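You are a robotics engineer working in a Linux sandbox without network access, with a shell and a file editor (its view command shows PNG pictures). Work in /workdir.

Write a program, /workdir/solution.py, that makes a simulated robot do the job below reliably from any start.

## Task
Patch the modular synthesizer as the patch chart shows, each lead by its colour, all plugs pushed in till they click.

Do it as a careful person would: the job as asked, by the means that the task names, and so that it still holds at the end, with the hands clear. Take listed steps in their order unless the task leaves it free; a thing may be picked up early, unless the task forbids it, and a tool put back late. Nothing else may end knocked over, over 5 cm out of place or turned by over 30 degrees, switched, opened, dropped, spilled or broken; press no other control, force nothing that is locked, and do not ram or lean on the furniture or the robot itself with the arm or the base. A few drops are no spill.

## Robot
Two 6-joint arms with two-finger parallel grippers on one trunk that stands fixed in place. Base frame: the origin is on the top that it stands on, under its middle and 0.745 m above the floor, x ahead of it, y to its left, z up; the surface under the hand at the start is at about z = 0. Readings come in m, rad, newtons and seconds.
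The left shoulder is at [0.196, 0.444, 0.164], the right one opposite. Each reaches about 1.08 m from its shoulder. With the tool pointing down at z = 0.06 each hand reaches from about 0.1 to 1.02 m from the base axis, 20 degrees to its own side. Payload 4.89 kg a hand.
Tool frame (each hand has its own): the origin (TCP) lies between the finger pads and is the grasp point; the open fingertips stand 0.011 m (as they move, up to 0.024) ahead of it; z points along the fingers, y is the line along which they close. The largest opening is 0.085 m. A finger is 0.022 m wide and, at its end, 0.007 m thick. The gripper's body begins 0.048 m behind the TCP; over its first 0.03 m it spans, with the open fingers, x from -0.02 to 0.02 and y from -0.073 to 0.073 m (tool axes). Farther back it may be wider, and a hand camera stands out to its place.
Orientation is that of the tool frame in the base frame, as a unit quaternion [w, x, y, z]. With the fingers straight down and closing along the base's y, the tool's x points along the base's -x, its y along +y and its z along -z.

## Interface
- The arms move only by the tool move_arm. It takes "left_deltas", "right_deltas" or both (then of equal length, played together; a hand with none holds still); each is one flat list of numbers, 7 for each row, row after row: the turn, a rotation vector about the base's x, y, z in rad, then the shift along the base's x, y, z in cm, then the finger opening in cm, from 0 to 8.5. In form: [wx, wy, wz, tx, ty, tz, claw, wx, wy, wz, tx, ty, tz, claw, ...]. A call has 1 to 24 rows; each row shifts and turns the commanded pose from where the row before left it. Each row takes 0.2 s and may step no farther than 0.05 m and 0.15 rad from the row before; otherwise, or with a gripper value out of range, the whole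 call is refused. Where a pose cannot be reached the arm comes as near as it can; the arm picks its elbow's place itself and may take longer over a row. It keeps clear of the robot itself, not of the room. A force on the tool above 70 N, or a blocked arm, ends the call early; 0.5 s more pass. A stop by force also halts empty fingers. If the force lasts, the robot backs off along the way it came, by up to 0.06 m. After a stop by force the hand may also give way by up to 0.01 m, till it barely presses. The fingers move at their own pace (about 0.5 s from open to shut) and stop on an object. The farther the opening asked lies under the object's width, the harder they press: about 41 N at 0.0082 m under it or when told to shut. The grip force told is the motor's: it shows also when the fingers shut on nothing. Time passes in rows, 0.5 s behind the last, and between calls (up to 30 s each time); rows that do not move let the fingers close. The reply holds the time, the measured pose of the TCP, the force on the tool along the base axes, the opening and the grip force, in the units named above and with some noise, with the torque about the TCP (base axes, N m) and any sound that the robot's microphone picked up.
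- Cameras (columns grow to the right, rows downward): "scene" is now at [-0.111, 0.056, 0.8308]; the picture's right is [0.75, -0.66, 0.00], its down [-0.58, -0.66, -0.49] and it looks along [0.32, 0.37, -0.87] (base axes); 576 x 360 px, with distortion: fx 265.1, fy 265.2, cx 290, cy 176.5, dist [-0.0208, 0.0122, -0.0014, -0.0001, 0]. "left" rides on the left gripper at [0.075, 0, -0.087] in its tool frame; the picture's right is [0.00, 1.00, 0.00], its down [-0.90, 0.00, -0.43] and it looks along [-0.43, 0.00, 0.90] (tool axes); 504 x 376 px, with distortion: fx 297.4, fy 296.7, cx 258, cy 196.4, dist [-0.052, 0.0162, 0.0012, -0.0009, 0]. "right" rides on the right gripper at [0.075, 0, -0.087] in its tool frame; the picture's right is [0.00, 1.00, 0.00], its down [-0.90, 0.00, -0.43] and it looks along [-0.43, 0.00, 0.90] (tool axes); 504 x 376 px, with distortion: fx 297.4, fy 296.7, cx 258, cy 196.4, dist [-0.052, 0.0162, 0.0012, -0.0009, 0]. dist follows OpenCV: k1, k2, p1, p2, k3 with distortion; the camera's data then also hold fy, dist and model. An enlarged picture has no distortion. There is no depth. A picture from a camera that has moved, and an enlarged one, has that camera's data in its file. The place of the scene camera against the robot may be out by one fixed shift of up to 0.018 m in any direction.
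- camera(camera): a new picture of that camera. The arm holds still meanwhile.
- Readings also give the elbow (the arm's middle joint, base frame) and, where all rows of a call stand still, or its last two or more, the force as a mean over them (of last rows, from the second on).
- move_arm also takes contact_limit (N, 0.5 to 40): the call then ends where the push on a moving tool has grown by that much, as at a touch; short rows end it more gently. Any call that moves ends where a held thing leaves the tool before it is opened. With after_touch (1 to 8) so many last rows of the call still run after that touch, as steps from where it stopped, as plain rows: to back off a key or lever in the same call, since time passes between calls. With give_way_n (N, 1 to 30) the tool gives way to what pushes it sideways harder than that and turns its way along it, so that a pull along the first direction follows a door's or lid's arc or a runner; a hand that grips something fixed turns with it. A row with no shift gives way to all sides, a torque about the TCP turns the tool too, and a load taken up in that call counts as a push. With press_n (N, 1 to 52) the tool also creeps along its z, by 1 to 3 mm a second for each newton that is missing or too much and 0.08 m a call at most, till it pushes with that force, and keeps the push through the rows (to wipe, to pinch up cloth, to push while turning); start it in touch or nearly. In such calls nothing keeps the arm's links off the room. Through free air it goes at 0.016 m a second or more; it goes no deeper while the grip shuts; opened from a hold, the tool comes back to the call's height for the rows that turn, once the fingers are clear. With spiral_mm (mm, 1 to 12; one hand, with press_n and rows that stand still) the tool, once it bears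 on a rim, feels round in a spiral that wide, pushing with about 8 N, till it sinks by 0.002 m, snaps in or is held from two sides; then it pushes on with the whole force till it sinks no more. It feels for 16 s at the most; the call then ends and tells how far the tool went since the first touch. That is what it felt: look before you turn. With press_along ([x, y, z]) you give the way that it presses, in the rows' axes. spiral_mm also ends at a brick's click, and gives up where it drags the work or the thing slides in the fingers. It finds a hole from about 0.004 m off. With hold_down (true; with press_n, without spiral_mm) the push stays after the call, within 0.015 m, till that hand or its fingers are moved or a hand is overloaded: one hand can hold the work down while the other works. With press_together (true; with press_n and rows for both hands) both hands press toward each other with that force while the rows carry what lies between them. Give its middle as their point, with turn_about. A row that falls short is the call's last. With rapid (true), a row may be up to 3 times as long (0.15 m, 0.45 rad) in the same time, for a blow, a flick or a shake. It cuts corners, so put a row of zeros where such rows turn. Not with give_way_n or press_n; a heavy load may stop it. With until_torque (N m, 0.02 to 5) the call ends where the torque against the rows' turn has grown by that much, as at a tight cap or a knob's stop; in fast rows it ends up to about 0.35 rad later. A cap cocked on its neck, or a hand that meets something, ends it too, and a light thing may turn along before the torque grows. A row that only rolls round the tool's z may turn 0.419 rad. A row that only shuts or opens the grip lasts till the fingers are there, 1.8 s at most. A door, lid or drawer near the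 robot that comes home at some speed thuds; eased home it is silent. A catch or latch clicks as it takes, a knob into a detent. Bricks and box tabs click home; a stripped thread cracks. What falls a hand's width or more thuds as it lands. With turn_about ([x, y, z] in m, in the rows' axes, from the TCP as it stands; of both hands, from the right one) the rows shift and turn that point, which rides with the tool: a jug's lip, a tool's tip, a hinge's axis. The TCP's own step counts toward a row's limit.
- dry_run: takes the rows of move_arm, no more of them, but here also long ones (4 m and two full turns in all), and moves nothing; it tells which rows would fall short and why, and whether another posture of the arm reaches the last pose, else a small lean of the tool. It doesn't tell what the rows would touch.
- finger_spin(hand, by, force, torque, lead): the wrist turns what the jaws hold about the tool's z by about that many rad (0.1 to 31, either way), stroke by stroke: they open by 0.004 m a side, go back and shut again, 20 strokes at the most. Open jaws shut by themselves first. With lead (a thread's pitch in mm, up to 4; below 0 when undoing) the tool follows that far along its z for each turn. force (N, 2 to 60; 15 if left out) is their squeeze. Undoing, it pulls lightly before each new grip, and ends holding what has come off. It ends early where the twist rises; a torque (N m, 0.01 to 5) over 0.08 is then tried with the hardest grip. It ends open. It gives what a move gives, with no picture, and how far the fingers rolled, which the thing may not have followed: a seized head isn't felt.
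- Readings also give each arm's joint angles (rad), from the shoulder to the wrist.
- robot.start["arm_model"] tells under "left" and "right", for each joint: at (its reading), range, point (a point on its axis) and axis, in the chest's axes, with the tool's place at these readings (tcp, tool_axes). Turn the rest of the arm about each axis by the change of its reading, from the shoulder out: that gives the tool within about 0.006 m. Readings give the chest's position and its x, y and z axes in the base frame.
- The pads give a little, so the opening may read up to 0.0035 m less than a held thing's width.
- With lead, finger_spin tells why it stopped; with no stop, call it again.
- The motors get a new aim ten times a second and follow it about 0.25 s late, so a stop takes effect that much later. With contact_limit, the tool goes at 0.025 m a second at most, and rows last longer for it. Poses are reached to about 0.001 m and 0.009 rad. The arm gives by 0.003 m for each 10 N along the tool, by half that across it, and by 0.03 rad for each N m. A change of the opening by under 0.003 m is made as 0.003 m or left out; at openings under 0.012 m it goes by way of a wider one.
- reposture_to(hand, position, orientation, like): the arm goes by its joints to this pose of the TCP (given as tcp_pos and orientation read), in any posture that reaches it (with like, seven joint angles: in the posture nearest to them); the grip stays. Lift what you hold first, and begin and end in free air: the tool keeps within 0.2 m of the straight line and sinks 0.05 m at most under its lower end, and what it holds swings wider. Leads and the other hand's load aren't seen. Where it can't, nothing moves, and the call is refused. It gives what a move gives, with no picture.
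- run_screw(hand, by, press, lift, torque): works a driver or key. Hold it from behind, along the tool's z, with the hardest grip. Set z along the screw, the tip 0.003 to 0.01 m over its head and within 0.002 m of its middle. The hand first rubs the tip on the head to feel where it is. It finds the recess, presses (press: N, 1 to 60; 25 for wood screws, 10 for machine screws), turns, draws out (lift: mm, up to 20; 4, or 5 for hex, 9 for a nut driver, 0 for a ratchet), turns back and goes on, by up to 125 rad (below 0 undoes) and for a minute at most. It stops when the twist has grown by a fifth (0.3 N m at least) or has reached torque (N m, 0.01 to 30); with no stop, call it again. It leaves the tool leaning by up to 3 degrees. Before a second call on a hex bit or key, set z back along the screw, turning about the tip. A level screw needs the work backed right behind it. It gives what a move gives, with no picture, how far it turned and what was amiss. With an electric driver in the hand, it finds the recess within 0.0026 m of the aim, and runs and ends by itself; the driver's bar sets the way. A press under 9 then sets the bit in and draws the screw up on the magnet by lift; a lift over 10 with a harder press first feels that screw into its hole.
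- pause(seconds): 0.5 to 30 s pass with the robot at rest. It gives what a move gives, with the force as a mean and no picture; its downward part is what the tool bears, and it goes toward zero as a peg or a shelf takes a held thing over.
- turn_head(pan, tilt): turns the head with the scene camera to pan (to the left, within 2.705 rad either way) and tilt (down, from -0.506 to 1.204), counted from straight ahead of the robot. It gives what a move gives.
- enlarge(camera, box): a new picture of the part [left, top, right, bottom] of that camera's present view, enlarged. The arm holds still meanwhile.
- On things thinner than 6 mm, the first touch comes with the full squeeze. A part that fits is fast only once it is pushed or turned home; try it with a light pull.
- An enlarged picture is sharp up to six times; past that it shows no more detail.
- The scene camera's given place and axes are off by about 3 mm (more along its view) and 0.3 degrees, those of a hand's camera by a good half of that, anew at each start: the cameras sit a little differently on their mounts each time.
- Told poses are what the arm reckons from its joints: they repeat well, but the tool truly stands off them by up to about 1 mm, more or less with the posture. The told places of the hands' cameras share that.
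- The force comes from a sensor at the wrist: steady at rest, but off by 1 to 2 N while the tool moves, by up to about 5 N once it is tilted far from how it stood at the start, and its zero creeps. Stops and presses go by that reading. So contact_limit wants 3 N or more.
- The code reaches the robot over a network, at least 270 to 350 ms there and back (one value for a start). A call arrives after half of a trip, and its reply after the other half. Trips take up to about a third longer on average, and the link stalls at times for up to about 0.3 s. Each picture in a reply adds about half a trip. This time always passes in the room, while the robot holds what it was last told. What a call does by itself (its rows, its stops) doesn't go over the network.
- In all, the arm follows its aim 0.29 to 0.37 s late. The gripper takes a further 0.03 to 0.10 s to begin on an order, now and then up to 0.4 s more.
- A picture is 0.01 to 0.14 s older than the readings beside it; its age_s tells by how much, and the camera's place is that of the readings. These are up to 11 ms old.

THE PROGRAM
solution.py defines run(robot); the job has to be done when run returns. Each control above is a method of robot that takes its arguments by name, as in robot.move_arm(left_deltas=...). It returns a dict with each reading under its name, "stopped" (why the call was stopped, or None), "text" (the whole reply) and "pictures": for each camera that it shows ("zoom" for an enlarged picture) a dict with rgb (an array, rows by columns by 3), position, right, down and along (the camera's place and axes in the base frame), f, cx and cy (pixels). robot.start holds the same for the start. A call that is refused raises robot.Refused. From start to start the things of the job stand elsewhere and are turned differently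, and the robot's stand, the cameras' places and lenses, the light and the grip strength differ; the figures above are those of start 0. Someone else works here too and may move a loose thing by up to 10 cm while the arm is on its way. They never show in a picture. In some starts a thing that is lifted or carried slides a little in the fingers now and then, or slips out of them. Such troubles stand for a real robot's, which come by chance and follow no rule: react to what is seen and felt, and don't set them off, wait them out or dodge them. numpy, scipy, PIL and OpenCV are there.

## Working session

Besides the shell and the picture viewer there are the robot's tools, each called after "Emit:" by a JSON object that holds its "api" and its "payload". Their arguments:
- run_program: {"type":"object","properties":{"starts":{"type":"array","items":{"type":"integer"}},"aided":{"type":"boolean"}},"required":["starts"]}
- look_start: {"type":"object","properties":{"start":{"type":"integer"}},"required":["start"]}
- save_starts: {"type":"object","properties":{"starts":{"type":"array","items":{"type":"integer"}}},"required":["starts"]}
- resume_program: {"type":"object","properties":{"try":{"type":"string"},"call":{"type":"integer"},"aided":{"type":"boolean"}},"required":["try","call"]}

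Start 0 reads:
time: 0.0
left_tcp_pos: [0.1326, 0.7823, 0.2876]
left_orientation: [0.0, 0.0, 1.0, 0.0]
left_contact_force: [0.0, 0.0, 0.0]
left_ft_torque: [0.0, 0.0, 0.0]
left_finger_gap: 0.0853
left_gripper_force: 0.0
left_joint angles: [-1.744, -0.351, 0.0, 2.007, 1.656, 1.571, -1.744]
left_elbow: [0.092, 0.2771, 0.5629]
right_tcp_pos: [0.5525, 0.0966, 0.2643]
right_orientation: [0.001, 0.0, 1.0, 0.0]
right_contact_force: [0.0, 0.0, 0.0]
right_ft_torque: [0.0, 0.0, 0.0]
right_finger_gap: 0.0853
right_gripper_force: 0.0
right_joint angles: [0.621, 0.517, 0.0, 1.124, 1.641, 1.573, 0.62]
right_elbow: [0.227, -0.2919, 0.534]
chest position: [0.0, -0.0001, 0.1639]
chest axes: [[1.0, 0.0, 0.0], [0.0, 1.0, 0.0], [0.0, 0.0, 1.0]]
head pan, tilt: [0.852, 1.063]
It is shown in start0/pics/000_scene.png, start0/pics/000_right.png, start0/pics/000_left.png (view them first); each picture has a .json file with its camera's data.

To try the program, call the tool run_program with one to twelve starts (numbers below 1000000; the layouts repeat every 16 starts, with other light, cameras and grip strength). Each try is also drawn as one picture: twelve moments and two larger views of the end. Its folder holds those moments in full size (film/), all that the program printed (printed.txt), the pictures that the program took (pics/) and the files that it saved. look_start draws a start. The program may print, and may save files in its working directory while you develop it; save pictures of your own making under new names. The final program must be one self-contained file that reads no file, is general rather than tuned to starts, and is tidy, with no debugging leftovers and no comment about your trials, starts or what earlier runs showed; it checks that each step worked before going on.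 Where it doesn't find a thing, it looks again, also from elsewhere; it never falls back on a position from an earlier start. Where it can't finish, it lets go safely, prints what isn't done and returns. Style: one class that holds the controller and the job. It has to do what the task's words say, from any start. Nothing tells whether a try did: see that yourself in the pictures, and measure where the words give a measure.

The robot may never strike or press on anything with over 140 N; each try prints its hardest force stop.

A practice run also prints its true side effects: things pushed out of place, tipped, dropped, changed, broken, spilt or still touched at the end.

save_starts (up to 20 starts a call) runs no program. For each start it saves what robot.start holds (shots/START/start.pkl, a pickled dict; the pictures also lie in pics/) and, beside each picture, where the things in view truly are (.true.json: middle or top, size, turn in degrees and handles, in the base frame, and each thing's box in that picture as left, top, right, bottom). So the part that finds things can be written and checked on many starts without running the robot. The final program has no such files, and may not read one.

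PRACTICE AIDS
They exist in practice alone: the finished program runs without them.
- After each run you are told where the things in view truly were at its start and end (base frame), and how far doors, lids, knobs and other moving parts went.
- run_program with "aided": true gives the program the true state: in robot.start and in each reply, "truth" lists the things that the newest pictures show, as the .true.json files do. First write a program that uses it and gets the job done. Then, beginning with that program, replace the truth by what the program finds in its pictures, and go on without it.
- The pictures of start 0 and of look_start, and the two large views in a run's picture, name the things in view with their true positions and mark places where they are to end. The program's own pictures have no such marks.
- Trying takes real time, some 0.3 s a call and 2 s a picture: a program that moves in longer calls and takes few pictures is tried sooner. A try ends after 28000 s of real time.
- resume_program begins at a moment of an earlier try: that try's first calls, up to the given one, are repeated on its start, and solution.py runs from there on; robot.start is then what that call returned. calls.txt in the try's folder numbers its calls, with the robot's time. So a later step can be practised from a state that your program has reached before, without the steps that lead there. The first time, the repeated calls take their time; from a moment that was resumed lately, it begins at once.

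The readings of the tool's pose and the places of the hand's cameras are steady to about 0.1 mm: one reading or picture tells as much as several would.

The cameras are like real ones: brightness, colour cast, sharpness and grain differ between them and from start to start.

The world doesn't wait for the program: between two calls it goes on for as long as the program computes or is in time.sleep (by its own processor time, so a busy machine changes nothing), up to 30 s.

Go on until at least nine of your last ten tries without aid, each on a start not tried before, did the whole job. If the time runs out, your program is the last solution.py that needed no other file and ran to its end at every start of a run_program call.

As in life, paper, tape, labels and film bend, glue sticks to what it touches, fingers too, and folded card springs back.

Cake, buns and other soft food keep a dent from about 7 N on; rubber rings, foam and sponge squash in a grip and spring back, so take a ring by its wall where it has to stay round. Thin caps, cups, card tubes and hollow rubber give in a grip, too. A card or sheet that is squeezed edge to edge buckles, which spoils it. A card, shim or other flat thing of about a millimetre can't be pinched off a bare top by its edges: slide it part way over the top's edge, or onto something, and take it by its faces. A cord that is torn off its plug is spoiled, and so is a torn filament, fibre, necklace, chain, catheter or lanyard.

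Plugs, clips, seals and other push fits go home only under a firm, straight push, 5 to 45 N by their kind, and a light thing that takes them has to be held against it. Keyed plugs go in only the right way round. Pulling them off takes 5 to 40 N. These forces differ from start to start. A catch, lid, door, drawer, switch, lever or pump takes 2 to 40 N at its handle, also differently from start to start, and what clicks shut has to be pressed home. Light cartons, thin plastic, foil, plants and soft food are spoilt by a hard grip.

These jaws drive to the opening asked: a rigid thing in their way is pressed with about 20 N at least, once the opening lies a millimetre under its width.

```bash
cd /workdir; ls -laR . | head -50; cat start0/pics/*.json; nproc; free -g; python3 -V; python3 -c "import cv2, scipy, numpy; print(cv2.__version__, scipy.__version__, numpy.__version__)"
```

```text
.:
total 16
drwxr-xr-x  4 agent agent 4096 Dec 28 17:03 .
drwxr-xr-x 22 root  root  4096 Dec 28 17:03 ..
drwxr-xr-x  2 agent agent 4096 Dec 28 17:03 pics
drwxr-xr-x  3 agent agent 4096 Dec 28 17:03 start0

./pics:
total 8
drwxr-xr-x 2 agent agent 4096 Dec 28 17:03 .
drwxr-xr-x 4 agent agent 4096 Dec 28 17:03 ..

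./start0:
total 12
drwxr-xr-x 3 agent agent 4096 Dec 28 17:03 .
drwxr-xr-x 4 agent agent 4096 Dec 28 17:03 ..
drwxr-xr-x 2 agent agent 4096 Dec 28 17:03 pics

./start0/pics:
total 824
drwxr-xr-x 2 agent agent   4096 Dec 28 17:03 .
drwxr-xr-x 3 agent agent   4096 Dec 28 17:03 ..
-rw-r--r-- 1 agent agent    271 Jan  1  1970 000_left.json
-rw-r--r-- 1 agent agent 236364 Jan  1  1970 000_left.png
-rw-r--r-- 1 agent agent    273 Jan  1  1970 000_right.json
-rw-r--r-- 1 agent agent 247581 Jan  1  1970 000_right.png
-rw-r--r-- 1 agent agent    275 Jan  1  1970 000_scene.json
-rw-r--r-- 1 agent agent 334373 Jan  1  1970 000_scene.png
{"position": [0.0579, 0.7823, 0.3756], "right": [-0.0004, 1.0, 0.0007], "down": [0.9023, 0.0001, 0.431], "along": [0.431, 0.0007, -0.9023], "f": 297.4, "cx": 258.0, "cy": 196.4, "fy": 296.7, "dist": [-0.052, 0.0162, 0.0012, -0.0009, 0], "model": "radial", "age_s": 0.033}{"position": [0.4782, 0.0974, 0.3512], "right": [-0.0009, 1.0, -0.0003], "down": [0.9017, 0.001, 0.4322], "along": [0.4322, 0.0002, -0.9017], "f": 297.4, "cx": 258.0, "cy": 196.4, "fy": 296.7, "dist": [-0.052, 0.0162, 0.0012, -0.0009, 0], "model": "radial", "age_s": 0.044}{"position": [-0.111, 0.056, 0.8308], "right": [0.752, -0.6592, 0.0], "down": [-0.5759, -0.657, -0.4865], "along": [0.3207, 0.3658, -0.8737], "f": 265.1, "cx": 290.0, "cy": 176.5, "fy": 265.2, "dist": [-0.0208, 0.0122, -0.0014, -0.0001, 0], "model": "radial", "age_s": 0.028}2
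               total        used        free      shared  buff/cache   available
Mem:               3           0           3           0           0           3
Swap:              0           0           0
Python 3.13.15
4.12.0 1.16.1 2.3.5
```

View /workdir/start0/pics/000_scene.png

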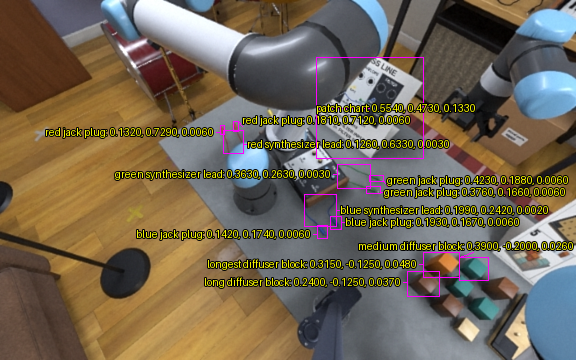

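View /workdir/start0/pics/000_right.png

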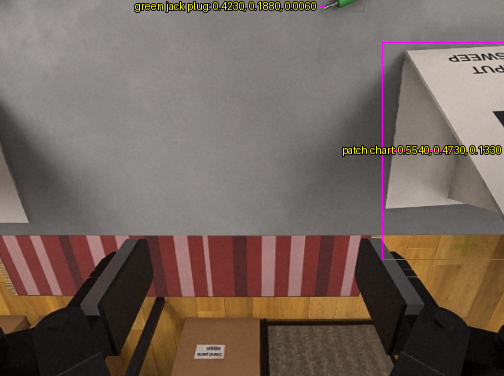

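View /workdir/start0/pics/000_left.png

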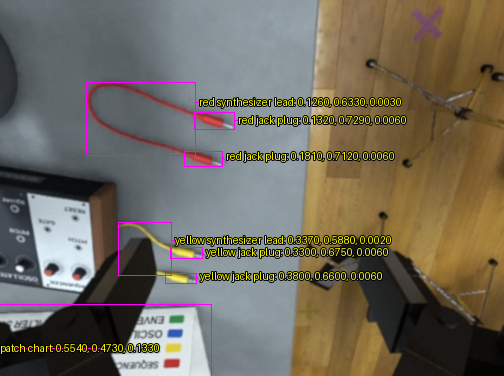

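Emit:
{"api": "save_starts", "payload": {"starts": [0,1,2,3,4,5,6,7,8,9,10,11,12,13,14,15]}}

```text
shots/0: start.pkl, pics/000_scene.true.json, pics/000_right.true.json, pics/000_left.true.json
shots/1: start.pkl, pics/000_scene.true.json, pics/000_right.true.json, pics/000_left.true.json
shots/2: start.pkl, pics/000_scene.true.json, pics/000_right.true.json, pics/000_left.true.json
shots/3: start.pkl, pics/000_scene.true.json, pics/000_right.true.json, pics/000_left.true.json
shots/4: start.pkl, pics/000_scene.true.json, pics/000_right.true.json, pics/000_left.true.json
shots/5: start.pkl, pics/000_scene.true.json, pics/000_right.true.json, pics/000_left.true.json
shots/6: start.pkl, pics/000_scene.true.json, pics/000_right.true.json, pics/000_left.true.json
shots/7: start.pkl, pics/000_scene.true.json, pics/000_right.true.json, pics/000_left.true.json
shots/8: start.pkl, pics/000_scene.true.json, pics/000_right.true.json, pics/000_left.true.json
shots/9: start.pkl, pics/000_scene.true.json, pics/000_right.true.json, pics/000_left.true.json
shots/10: start.pkl, pics/000_scene.true.json, pics/000_right.true.json, pics/000_left.true.json
shots/11: start.pkl, pics/000_scene.true.json, pics/000_right.true.json, pics/000_left.true.json
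shots/12: start.pkl, pics/000_scene.true.json, pics/000_right.true.json, pics/000_left.true.json
shots/13: start.pkl, pics/000_scene.true.json, pics/000_right.true.json, pics/000_left.true.json
shots/14: start.pkl, pics/000_scene.true.json, pics/000_right.true.json, pics/000_left.true.json
shots/15: start.pkl, pics/000_scene.true.json, pics/000_right.true.json, pics/000_left.true.json
```

Emit:
{"api": "look_start", "payload": {"start": 1}}

```text
time: 0.0
left_tcp_pos: [0.3418, 0.506, 0.3359]
left_orientation: [0.0, 0.001, 1.0, 0.001]
left_contact_force: [0.0, 0.0, 0.0]
left_ft_torque: [0.0, 0.0, 0.0]
left_finger_gap: 0.0853
left_gripper_force: 0.1
left_joint angles: [-0.768, -0.562, 0.0, 1.995, 1.435, 1.571, -0.77]
left_elbow: [-0.0979, 0.2579, 0.5239]
right_tcp_pos: [0.3805, 0.076, 0.3657]
right_orientation: [0.0, 0.0, 1.0, 0.0]
right_contact_force: [0.0, 0.0, 0.0]
right_ft_torque: [0.0, 0.0, 0.0]
right_finger_gap: 0.0853
right_gripper_force: 0.0
right_joint angles: [0.768, 0.199, 0.0, 1.302, 1.501, 1.571, 0.768]
right_elbow: [0.116, -0.3559, 0.581]
chest position: [-0.0001, 0.0, 0.1639]
chest axes: [[1.0, 0.0, 0.0], [0.0, 1.0, 0.0], [0.0, 0.0, 1.0]]
head pan, tilt: [0.897, 1.054]
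pictures: runs/002_start1/pics/000_scene.png, runs/002_start1/pics/000_right.png, runs/002_start1/pics/000_left.png
```

```bash
cd /workdir; ls -R shots/0 runs; for f in shots/0/pics/*.true.json; do echo $f; cat $f; echo; done; python3 -c "
import pickle
d=pickle.load(open('shots/0/start.pkl','rb'))
for k,v in d.items():
    if k=='pictures':
        for c,p in v.items(): print(c,{a:(b.shape if a=='rgb' else b) for a,b in p.items()})
    else: print(k,repr(v))
"
```

```text
runs:
002_start1

runs/002_start1:
pics

runs/002_start1/pics:
000_left.json
000_left.png
000_right.json
000_right.png
000_scene.json
000_scene.png

shots/0:
pics
start.pkl

shots/0/pics:
000_left.json
000_left.png
000_left.true.json
000_right.json
000_right.png
000_right.true.json
000_scene.json
000_scene.png
000_scene.true.json
shots/0/pics/000_left.true.json
{"time_s": 0.0, "things": [{"name": "red synthesizer lead", "centre": [0.126, 0.633, 0.003], "corners": [[0.124, 0.707, 0.006], [0.09, 0.589, 0.002], [0.123, 0.577, 0.002], [0.173, 0.691, 0.006]], "top_z": 0.006, "box": [86, 82, 195, 155]}, {"name": "red jack plug", "centre": [0.132, 0.729, 0.006], "size": [0.012, 0.012, 0.05], "yaw": 162.0, "tilt": 90, "foot_top_z": [0.0, 0.012], "box": [194, 112, 234, 129]}, {"name": "red jack plug", "centre": [0.181, 0.712, 0.006], "size": [0.012, 0.012, 0.05], "yaw": -19.0, "tilt": 90, "foot_top_z": [0.0, 0.012], "box": [184, 151, 222, 166]}, {"name": "yellow synthesizer lead", "centre": [0.337, 0.588, 0.002], "corners": [[0.324, 0.653, 0.006], [0.289, 0.569, 0.002], [0.381, 0.553, 0.002], [0.374, 0.638, 0.006]], "top_z": 0.006, "box": [118, 222, 171, 275]}, {"name": "yellow jack plug", "centre": [0.33, 0.675, 0.006], "size": [0.012, 0.012, 0.05], "yaw": 164.0, "tilt": 90, "foot_top_z": [0.0, 0.012], "box":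 [170, 247, 202, 258]}, {"name": "yellow jack plug", "centre": [0.38, 0.66, 0.006], "size": [0.012, 0.012, 0.05], "yaw": -17.0, "tilt": 90, "foot_top_z": [0.0, 0.012], "box": [165, 273, 196, 283]}, {"name": "blue synthesizer lead", "centre": [0.199, 0.242, 0.002], "corners": [[0.156, 0.273, 0.002], [0.145, 0.197, 0.006], [0.251, 0.223, 0.002], [0.254, 0.256, 0.002]], "top_z": 0.006}, {"name": "blue jack plug", "centre": [0.142, 0.174, 0.006], "size": [0.012, 0.012, 0.05], "yaw": 173.0, "tilt": 90, "foot_top_z": [0.0, 0.012]}, {"name": "blue jack plug", "centre": [0.193, 0.167, 0.006], "size": [0.012, 0.012, 0.05], "yaw": 172.0, "tilt": 90, "foot_top_z": [0.0, 0.012]}, {"name": "green synthesizer lead", "centre": [0.363, 0.263, 0.003], "corners": [[0.36, 0.318, 0.002], [0.328, 0.305, 0.002], [0.367, 0.187, 0.006], [0.414, 0.209, 0.006]], "top_z": 0.006}, {"name": "green jack plug", "centre": [0.376, 0.166, 0.006], "size": [0.012, 0.012, 0.05], "yaw": 24.0, "tilt": 90, "foot_top_z": [0.0, 0.012]}, {"name": "green jack plug", "centre": [0.423, 0.188, 0.006], "size": [0.012, 0.012, 0.05], "yaw": 22.0, "tilt": 90, "foot_top_z": [0.0, 0.012]}, {"name": "longest diffuser block", "centre": [0.315, -0.125, 0.048], "size": [0.04, 0.04, 0.096], "yaw": -90.0, "tilt": 0, "foot_top_z": [0.0, 0.096]}, {"name": "medium diffuser block", "centre": [0.39, -0.2, 0.026], "size": [0.04, 0.04, 0.052], "yaw": -90.0, "tilt": 0, "foot_top_z": [0.0, 0.052]}, {"name": "patch chart", "centre": [0.554, 0.473, 0.133], "size": [0.42, 0.193, 0.265], "yaw": -86.0, "tilt": 0, "foot_top_z": [0.0, 0.265], "box": [-9, 304, 211, 398]}, {"name": "long diffuser block", "centre": [0.24, -0.125, 0.037], "size": [0.04, 0.04, 0.074], "yaw": -90.0, "tilt": 0, "foot_top_z": [0.0, 0.074]}]}
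shots/0/pics/000_right.true.json
{"time_s": 0.0, "things": [{"name": "red synthesizer lead", "centre": [0.126, 0.633, 0.003], "corners": [[0.124, 0.707, 0.006], [0.09, 0.589, 0.002], [0.123, 0.577, 0.002], [0.173, 0.691, 0.006]], "top_z": 0.006}, {"name": "red jack plug", "centre": [0.132, 0.729, 0.006], "size": [0.012, 0.012, 0.05], "yaw": 162.0, "tilt": 90, "foot_top_z": [0.0, 0.012]}, {"name": "red jack plug", "centre": [0.181, 0.712, 0.006], "size": [0.012, 0.012, 0.05], "yaw": -19.0, "tilt": 90, "foot_top_z": [0.0, 0.012]}, {"name": "yellow synthesizer lead", "centre": [0.337, 0.588, 0.002], "corners": [[0.324, 0.653, 0.006], [0.289, 0.569, 0.002], [0.381, 0.553, 0.002], [0.374, 0.638, 0.006]], "top_z": 0.006}, {"name": "yellow jack plug", "centre": [0.33, 0.675, 0.006], "size": [0.012, 0.012, 0.05], "yaw": 164.0, "tilt": 90, "foot_top_z": [0.0, 0.012]}, {"name": "yellow jack plug", "centre": [0.38, 0.66, 0.006], "size": [0.012, 0.012, 0.05], "yaw": -17.0, "tilt": 90, "foot_top_z": [0.0, 0.012]}, {"name": "blue synthesizer lead", "centre": [0.199, 0.242, 0.002], "corners": [[0.156, 0.273, 0.002], [0.145, 0.197, 0.006], [0.251, 0.223, 0.002], [0.254, 0.256, 0.002]], "top_z": 0.006}, {"name": "blue jack plug", "centre": [0.142, 0.174, 0.006], "size": [0.012, 0.012, 0.05], "yaw": 173.0, "tilt": 90, "foot_top_z": [0.0, 0.012]}, {"name": "blue jack plug", "centre": [0.193, 0.167, 0.006], "size": [0.012, 0.012, 0.05], "yaw": 172.0, "tilt": 90, "foot_top_z": [0.0, 0.012]}, {"name": "green synthesizer lead", "centre": [0.363, 0.263, 0.003], "corners": [[0.36, 0.318, 0.002], [0.328, 0.305, 0.002], [0.367, 0.187, 0.006], [0.414, 0.209, 0.006]], "top_z": 0.006}, {"name": "green jack plug", "centre": [0.376, 0.166, 0.006], "size": [0.012, 0.012, 0.05], "yaw": 24.0, "tilt": 90,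 "foot_top_z": [0.0, 0.012]}, {"name": "green jack plug", "centre": [0.423, 0.188, 0.006], "size": [0.012, 0.012, 0.05], "yaw": 22.0, "tilt": 90, "foot_top_z": [0.0, 0.012], "box": [323, -4, 363, 11]}, {"name": "longest diffuser block", "centre": [0.315, -0.125, 0.048], "size": [0.04, 0.04, 0.096], "yaw": -90.0, "tilt": 0, "foot_top_z": [0.0, 0.096]}, {"name": "medium diffuser block", "centre": [0.39, -0.2, 0.026], "size": [0.04, 0.04, 0.052], "yaw": -90.0, "tilt": 0, "foot_top_z": [0.0, 0.052]}, {"name": "patch chart", "centre": [0.554, 0.473, 0.133], "size": [0.42, 0.193, 0.265], "yaw": -86.0, "tilt": 0, "foot_top_z": [0.0, 0.265], "box": [382, 42, 524, 259]}, {"name": "long diffuser block", "centre": [0.24, -0.125, 0.037], "size": [0.04, 0.04, 0.074], "yaw": -90.0, "tilt": 0, "foot_top_z": [0.0, 0.074]}]}
shots/0/pics/000_scene.true.json
{"time_s": 0.0, "things": [{"name": "red synthesizer lead", "centre": [0.126, 0.633, 0.003], "corners": [[0.124, 0.707, 0.006], [0.09, 0.589, 0.002], [0.123, 0.577, 0.002], [0.173, 0.691, 0.006]], "top_z": 0.006, "box": [223, 130, 243, 153]}, {"name": "red jack plug", "centre": [0.132, 0.729, 0.006], "size": [0.012, 0.012, 0.05], "yaw": 162.0, "tilt": 90, "foot_top_z": [0.0, 0.012], "box": [220, 125, 224, 134]}, {"name": "red jack plug", "centre": [0.181, 0.712, 0.006], "size": [0.012, 0.012, 0.05], "yaw": -19.0, "tilt": 90, "foot_top_z": [0.0, 0.012], "box": [233, 121, 238, 131]}, {"name": "yellow synthesizer lead", "centre": [0.337, 0.588, 0.002], "corners": [[0.324, 0.653, 0.006], [0.289, 0.569, 0.002], [0.381, 0.553, 0.002], [0.374, 0.638, 0.006]], "top_z": 0.006}, {"name": "yellow jack plug", "centre": [0.33, 0.675, 0.006], "size": [0.012, 0.012, 0.05], "yaw": 164.0, "tilt": 90, "foot_top_z": [0.0, 0.012]}, {"name": "yellow jack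 plug", "centre": [0.38, 0.66, 0.006], "size": [0.012, 0.012, 0.05], "yaw": -17.0, "tilt": 90, "foot_top_z": [0.0, 0.012]}, {"name": "blue synthesizer lead", "centre": [0.199, 0.242, 0.002], "corners": [[0.156, 0.273, 0.002], [0.145, 0.197, 0.006], [0.251, 0.223, 0.002], [0.254, 0.256, 0.002]], "top_z": 0.006, "box": [304, 194, 336, 226]}, {"name": "blue jack plug", "centre": [0.142, 0.174, 0.006], "size": [0.012, 0.012, 0.05], "yaw": 173.0, "tilt": 90, "foot_top_z": [0.0, 0.012], "box": [317, 225, 327, 238]}, {"name": "blue jack plug", "centre": [0.193, 0.167, 0.006], "size": [0.012, 0.012, 0.05], "yaw": 172.0, "tilt": 90, "foot_top_z": [0.0, 0.012], "box": [330, 216, 341, 229]}, {"name": "green synthesizer lead", "centre": [0.363, 0.263, 0.003], "corners": [[0.36, 0.318, 0.002], [0.328, 0.305, 0.002], [0.367, 0.187, 0.006], [0.414, 0.209, 0.006]], "top_z": 0.006, "box": [337, 164, 370, 188]}, {"name": "green jack plug", "centre": [0.376, 0.166, 0.006], "size": [0.012, 0.012, 0.05], "yaw": 24.0, "tilt": 90, "foot_top_z": [0.0, 0.012], "box": [366, 186, 380, 193]}, {"name": "green jack plug", "centre": [0.423, 0.188, 0.006], "size": [0.012, 0.012, 0.05], "yaw": 22.0, "tilt": 90, "foot_top_z": [0.0, 0.012], "box": [369, 175, 383, 181]}, {"name": "longest diffuser block", "centre": [0.315, -0.125, 0.048], "size": [0.04, 0.04, 0.096], "yaw": -90.0, "tilt": 0, "foot_top_z": [0.0, 0.096], "box": [423, 252, 459, 277]}, {"name": "medium diffuser block", "centre": [0.39, -0.2, 0.026], "size": [0.04, 0.04, 0.052], "yaw": -90.0, "tilt": 0, "foot_top_z": [0.0, 0.052], "box": [459, 257, 488, 280]}, {"name": "patch chart", "centre": [0.554, 0.473, 0.133], "size": [0.42, 0.193, 0.265], "yaw": -86.0, "tilt": 0, "foot_top_z": [0.0, 0.265], "box": [316, 57, 423, 158]}, {"name": "long diffuser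 block", "centre": [0.24, -0.125, 0.037], "size": [0.04, 0.04, 0.074], "yaw": -90.0, "tilt": 0, "foot_top_z": [0.0, 0.074], "box": [407, 271, 439, 296]}]}
stopped None
text 'time: 0.0\nleft_tcp_pos: [0.1326, 0.7823, 0.2876]\nleft_orientation: [0.0, 0.0, 1.0, 0.0]\nleft_contact_force: [0.0, 0.0, 0.0]\nleft_ft_torque: [0.0, 0.0, 0.0]\nleft_finger_gap: 0.0853\nleft_gripper_force: 0.0\nleft_joint angles: [-1.744, -0.351, 0.0, 2.007, 1.656, 1.571, -1.744]\nleft_elbow: [0.092, 0.2771, 0.5629]\nright_tcp_pos: [0.5525, 0.0966, 0.2643]\nright_orientation: [0.001, 0.0, 1.0, 0.0]\nright_contact_force: [0.0, 0.0, 0.0]\nright_ft_torque: [0.0, 0.0, 0.0]\nright_finger_gap: 0.0853\nright_gripper_force: 0.0\nright_joint angles: [0.621, 0.517, 0.0, 1.124, 1.641, 1.573, 0.62]\nright_elbow: [0.227, -0.2919, 0.534]\nchest position: [0.0, -0.0001, 0.1639]\nchest axes: [[1.0, 0.0, 0.0], [0.0, 1.0, 0.0], [0.0, 0.0, 1.0]]\nhead pan, tilt: [0.852, 1.063]'
time 0.0
left_tcp_pos [0.1326, 0.7823, 0.2876]
left_orientation [0.0, 0.0, 1.0, 0.0]
left_contact_force [0.0, 0.0, 0.0]
left_ft_torque [0.0, 0.0, 0.0]
left_finger_gap 0.0853
left_gripper_force 0.0
left_joint angles [-1.744, -0.351, 0.0, 2.007, 1.656, 1.571, -1.744]
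left_elbow [0.092, 0.2771, 0.5629]
right_tcp_pos [0.5525, 0.0966, 0.2643]
right_orientation [0.001, 0.0, 1.0, 0.0]
right_contact_force [0.0, 0.0, 0.0]
right_ft_torque [0.0, 0.0, 0.0]
right_finger_gap 0.0853
right_gripper_force 0.0
right_joint angles [0.621, 0.517, 0.0, 1.124, 1.641, 1.573, 0.62]
right_elbow [0.227, -0.2919, 0.534]
chest position [0.0, -0.0001, 0.1639]
chest axes [[1.0, 0.0, 0.0], [0.0, 1.0, 0.0], [0.0, 0.0, 1.0]]
head pan, tilt [0.852, 1.063]
scene {'position': array([-0.111 ,  0.056 ,  0.8308]), 'right': array([ 0.752 , -0.6592,  0.    ]), 'down': array([-0.5759, -0.657 , -0.4865]), 'along': array([ 0.3207,  0.3658, -0.8737]), 'f': 265.1, 'cx': 290.0, 'cy': 176.5, 'fy': 265.2, 'dist': array([-0.0208,  0.0122, -0.0014, -0.0001,  0.    ]), 'model': 'radial', 'age_s': 0.028, 'rgb': (360, 576, 3)}
right {'position': array([0.4782, 0.0974, 0.3512]), 'right': array([-9.e-04,  1.e+00, -3.e-04]), 'down': array([0.9017, 0.001 , 0.4322]), 'along': array([ 4.322e-01,  2.000e-04, -9.017e-01]), 'f': 297.4, 'cx': 258.0, 'cy': 196.4, 'fy': 296.7, 'dist': array([-0.052 ,  0.0162,  0.0012, -0.0009,  0.    ]), 'model': 'radial', 'age_s': 0.044, 'rgb': (376, 504, 3)}
left {'position': array([0.0579, 0.7823, 0.3756]), 'right': array([-4.e-04,  1.e+00,  7.e-04]), 'down': array([9.023e-01, 1.000e-04, 4.310e-01]), 'along': array([ 4.310e-01,  7.000e-04, -9.023e-01]), 'f': 297.4, 'cx': 258.0, 'cy': 196.4, 'fy': 296.7, 'dist': array([-0.052 ,  0.0162,  0.0012, -0.0009,  0.    ]), 'model': 'radial', 'age_s': 0.033, 'rgb': (376, 504, 3)}
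arm_model {'left': {'at': [-1.74376, -0.35116, 0.0, 2.00695, 1.65632, 1.57115, -1.74358], 'range': [[-2.96706, 2.96706], [-1.65806, 1.95477], [0.0, 0.0], [0.03491, 2.86234], [-1.15192, 4.76475], [-2.96706, 2.96706], [-3.05433, 3.05433]], 'point': [[0.06, 0.42, 0.0], [0.1959, 0.4438, 0.0], [0.1959, 0.4438, 0.0], [0.0921, 0.2772, 0.3991], [0.0248, 0.662, 0.3658], [0.1499, 0.6838, 0.3658], [0.1327, 0.7824, 0.2659]], 'axis': [[0.0, 0.0, -1.0], [-0.9851, -0.1722, 0.0], [0.0, 0.0, 0.0], [-0.9851, -0.1722, 0.0], [0.9851, 0.1722, 0.0], [-0.1722, 0.9851, 0.0004], [0.0003, -0.0004, 1.0]], 'slides': [False, False, False, False, False, False, False], 'tcp': [0.1326, 0.7824, 0.1238], 'tool_axes': [[-1.0, -0.0002, 0.0003], [-0.0002, 1.0, 0.0004], [-0.0003, 0.0004, -1.0]]}, 'right': {'at': [0.62064, 0.51679, 0.0, 1.12364, 1.64131, 1.57184, 0.62012], 'range': [[-2.96706, 2.96706], [-1.65806, 1.95477], [0.0, 0.0], [0.03491, 2.86234], [-1.15192, 4.76475], [-2.96706, 2.96706], [-3.05433, 3.05433]], 'point': [[0.06, -0.42, 0.0], [-0.0203, -0.3077, 0.0], [-0.0203, -0.3077, 0.0], [0.2267, -0.2922, 0.3695], [0.5448, -0.0648, 0.3423], [0.471, 0.0386, 0.3423], [0.5525, 0.0967, 0.2423]], 'axis': [[0.0, 0.0, 1.0], [-0.5816, 0.8135, 0.0], [0.0, 0.0, 0.0], [-0.5816, 0.8135, 0.0], [0.5816, -0.8135, 0.0], [-0.8135, -0.5816, -0.0008], [0.0013, -0.0004, -1.0]], 'slides': [False, False, False, False, False, False, False], 'tcp': [0.5526, 0.0966, 0.1003], 'tool_axes': [[-1.0, -0.0005, -0.0013], [-0.0005, 1.0, -0.0004], [0.0013, -0.0004, -1.0]]}}
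```

View /workdir/runs/002_start1/pics/000_scene.png

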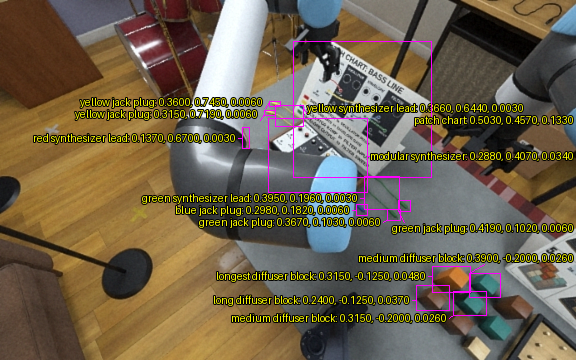

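```bash
cd /workdir; mkdir -p tmp; cat > tmp/mont.py <<'E'
import pickle, numpy as np, cv2, json
from PIL import Image
for cam,nc in (('scene',3),('left',4),('right',4)):
    ims=[]
    for s in range(16):
        d=pickle.load(open(f'shots/{s}/start.pkl','rb'))
        im=d['pictures'][cam]['rgb'].copy()
        cv2.putText(im,str(s),(5,20),0,0.7,(255,255,0),2)
        ims.append(im)
    while len(ims)%nc: ims.append(ims[0]*0)
    M=np.vstack([np.hstack(ims[i:i+nc]) for i in range(0,len(ims),nc)])
    Image.fromarray(M).save(f'tmp/m_{cam}.png')
for s in range(16):
    d=pickle.load(open(f'shots/{s}/start.pkl','rb'))
    print('==',s,d['left_tcp_pos'],d['right_tcp_pos'],d['head pan, tilt'],d['chest position'], d['arm_model']['left']['point'][0], d['arm_model']['right']['point'][0], d['pictures']['scene']['position'])
    t=json.load(open(f'shots/{s}/pics/000_scene.true.json'))
    for th in t['things']:
        if 'diffuser' in th['name']: continue
        if 'lead' in th['name']: continue
        print('   ',th['name'],th['centre'],th.get('size'),th.get('yaw'))
E
python3 tmp/mont.py
```

```text
== 0 [0.1326, 0.7823, 0.2876] [0.5525, 0.0966, 0.2643] [0.852, 1.063] [0.0, -0.0001, 0.1639] [0.06, 0.42, 0.0] [0.06, -0.42, 0.0] [-0.111   0.056   0.8308]
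    red jack plug [0.132, 0.729, 0.006] [0.012, 0.012, 0.05] 162.0
    red jack plug [0.181, 0.712, 0.006] [0.012, 0.012, 0.05] -19.0
    yellow jack plug [0.33, 0.675, 0.006] [0.012, 0.012, 0.05] 164.0
    yellow jack plug [0.38, 0.66, 0.006] [0.012, 0.012, 0.05] -17.0
    blue jack plug [0.142, 0.174, 0.006] [0.012, 0.012, 0.05] 173.0
    blue jack plug [0.193, 0.167, 0.006] [0.012, 0.012, 0.05] 172.0
    green jack plug [0.376, 0.166, 0.006] [0.012, 0.012, 0.05] 24.0
    green jack plug [0.423, 0.188, 0.006] [0.012, 0.012, 0.05] 22.0
    patch chart [0.554, 0.473, 0.133] [0.42, 0.193, 0.265] -86.0
== 1 [0.3418, 0.506, 0.3359] [0.3805, 0.076, 0.3657] [0.897, 1.054] [-0.0001, 0.0, 0.1639] [0.06, 0.42, 0.0] [0.06, -0.42, 0.0] [-0.1131  0.0587  0.8315]
    yellow jack plug [0.315, 0.719, 0.006] [0.012, 0.012, 0.05] -150.0
    yellow jack plug [0.36, 0.745, 0.006] [0.012, 0.012, 0.05] -154.0
    blue jack plug [0.246, 0.179, 0.006] [0.012, 0.012, 0.05] 5.0
    blue jack plug [0.298, 0.182, 0.006] [0.012, 0.012, 0.05] -176.0
    green jack plug [0.367, 0.103, 0.006] [0.012, 0.012, 0.05] -4.0
    green jack plug [0.419, 0.102, 0.006] [0.012, 0.012, 0.05] 180.0
    patch chart [0.503, 0.457, 0.133] [0.42, 0.193, 0.265] -86.0
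    modular synthesizer [0.288, 0.407, 0.034] [0.332, 0.17, 0.067] -91.0Traceback (most recent call last):
  File "/workdir/tmp/mont.py", line 15, in <module>
    print('==',s,d['left_tcp_pos'],d['right_tcp_pos'],d['head pan, tilt'],d['chest position'], d['arm_model']['left']['point'][0], d['arm_model']['right']['point'][0], d['pictures']['scene']['position'])
                                                      ~^^^^^^^^^^^^^^^^^^
KeyError: 'head pan, tilt'
```

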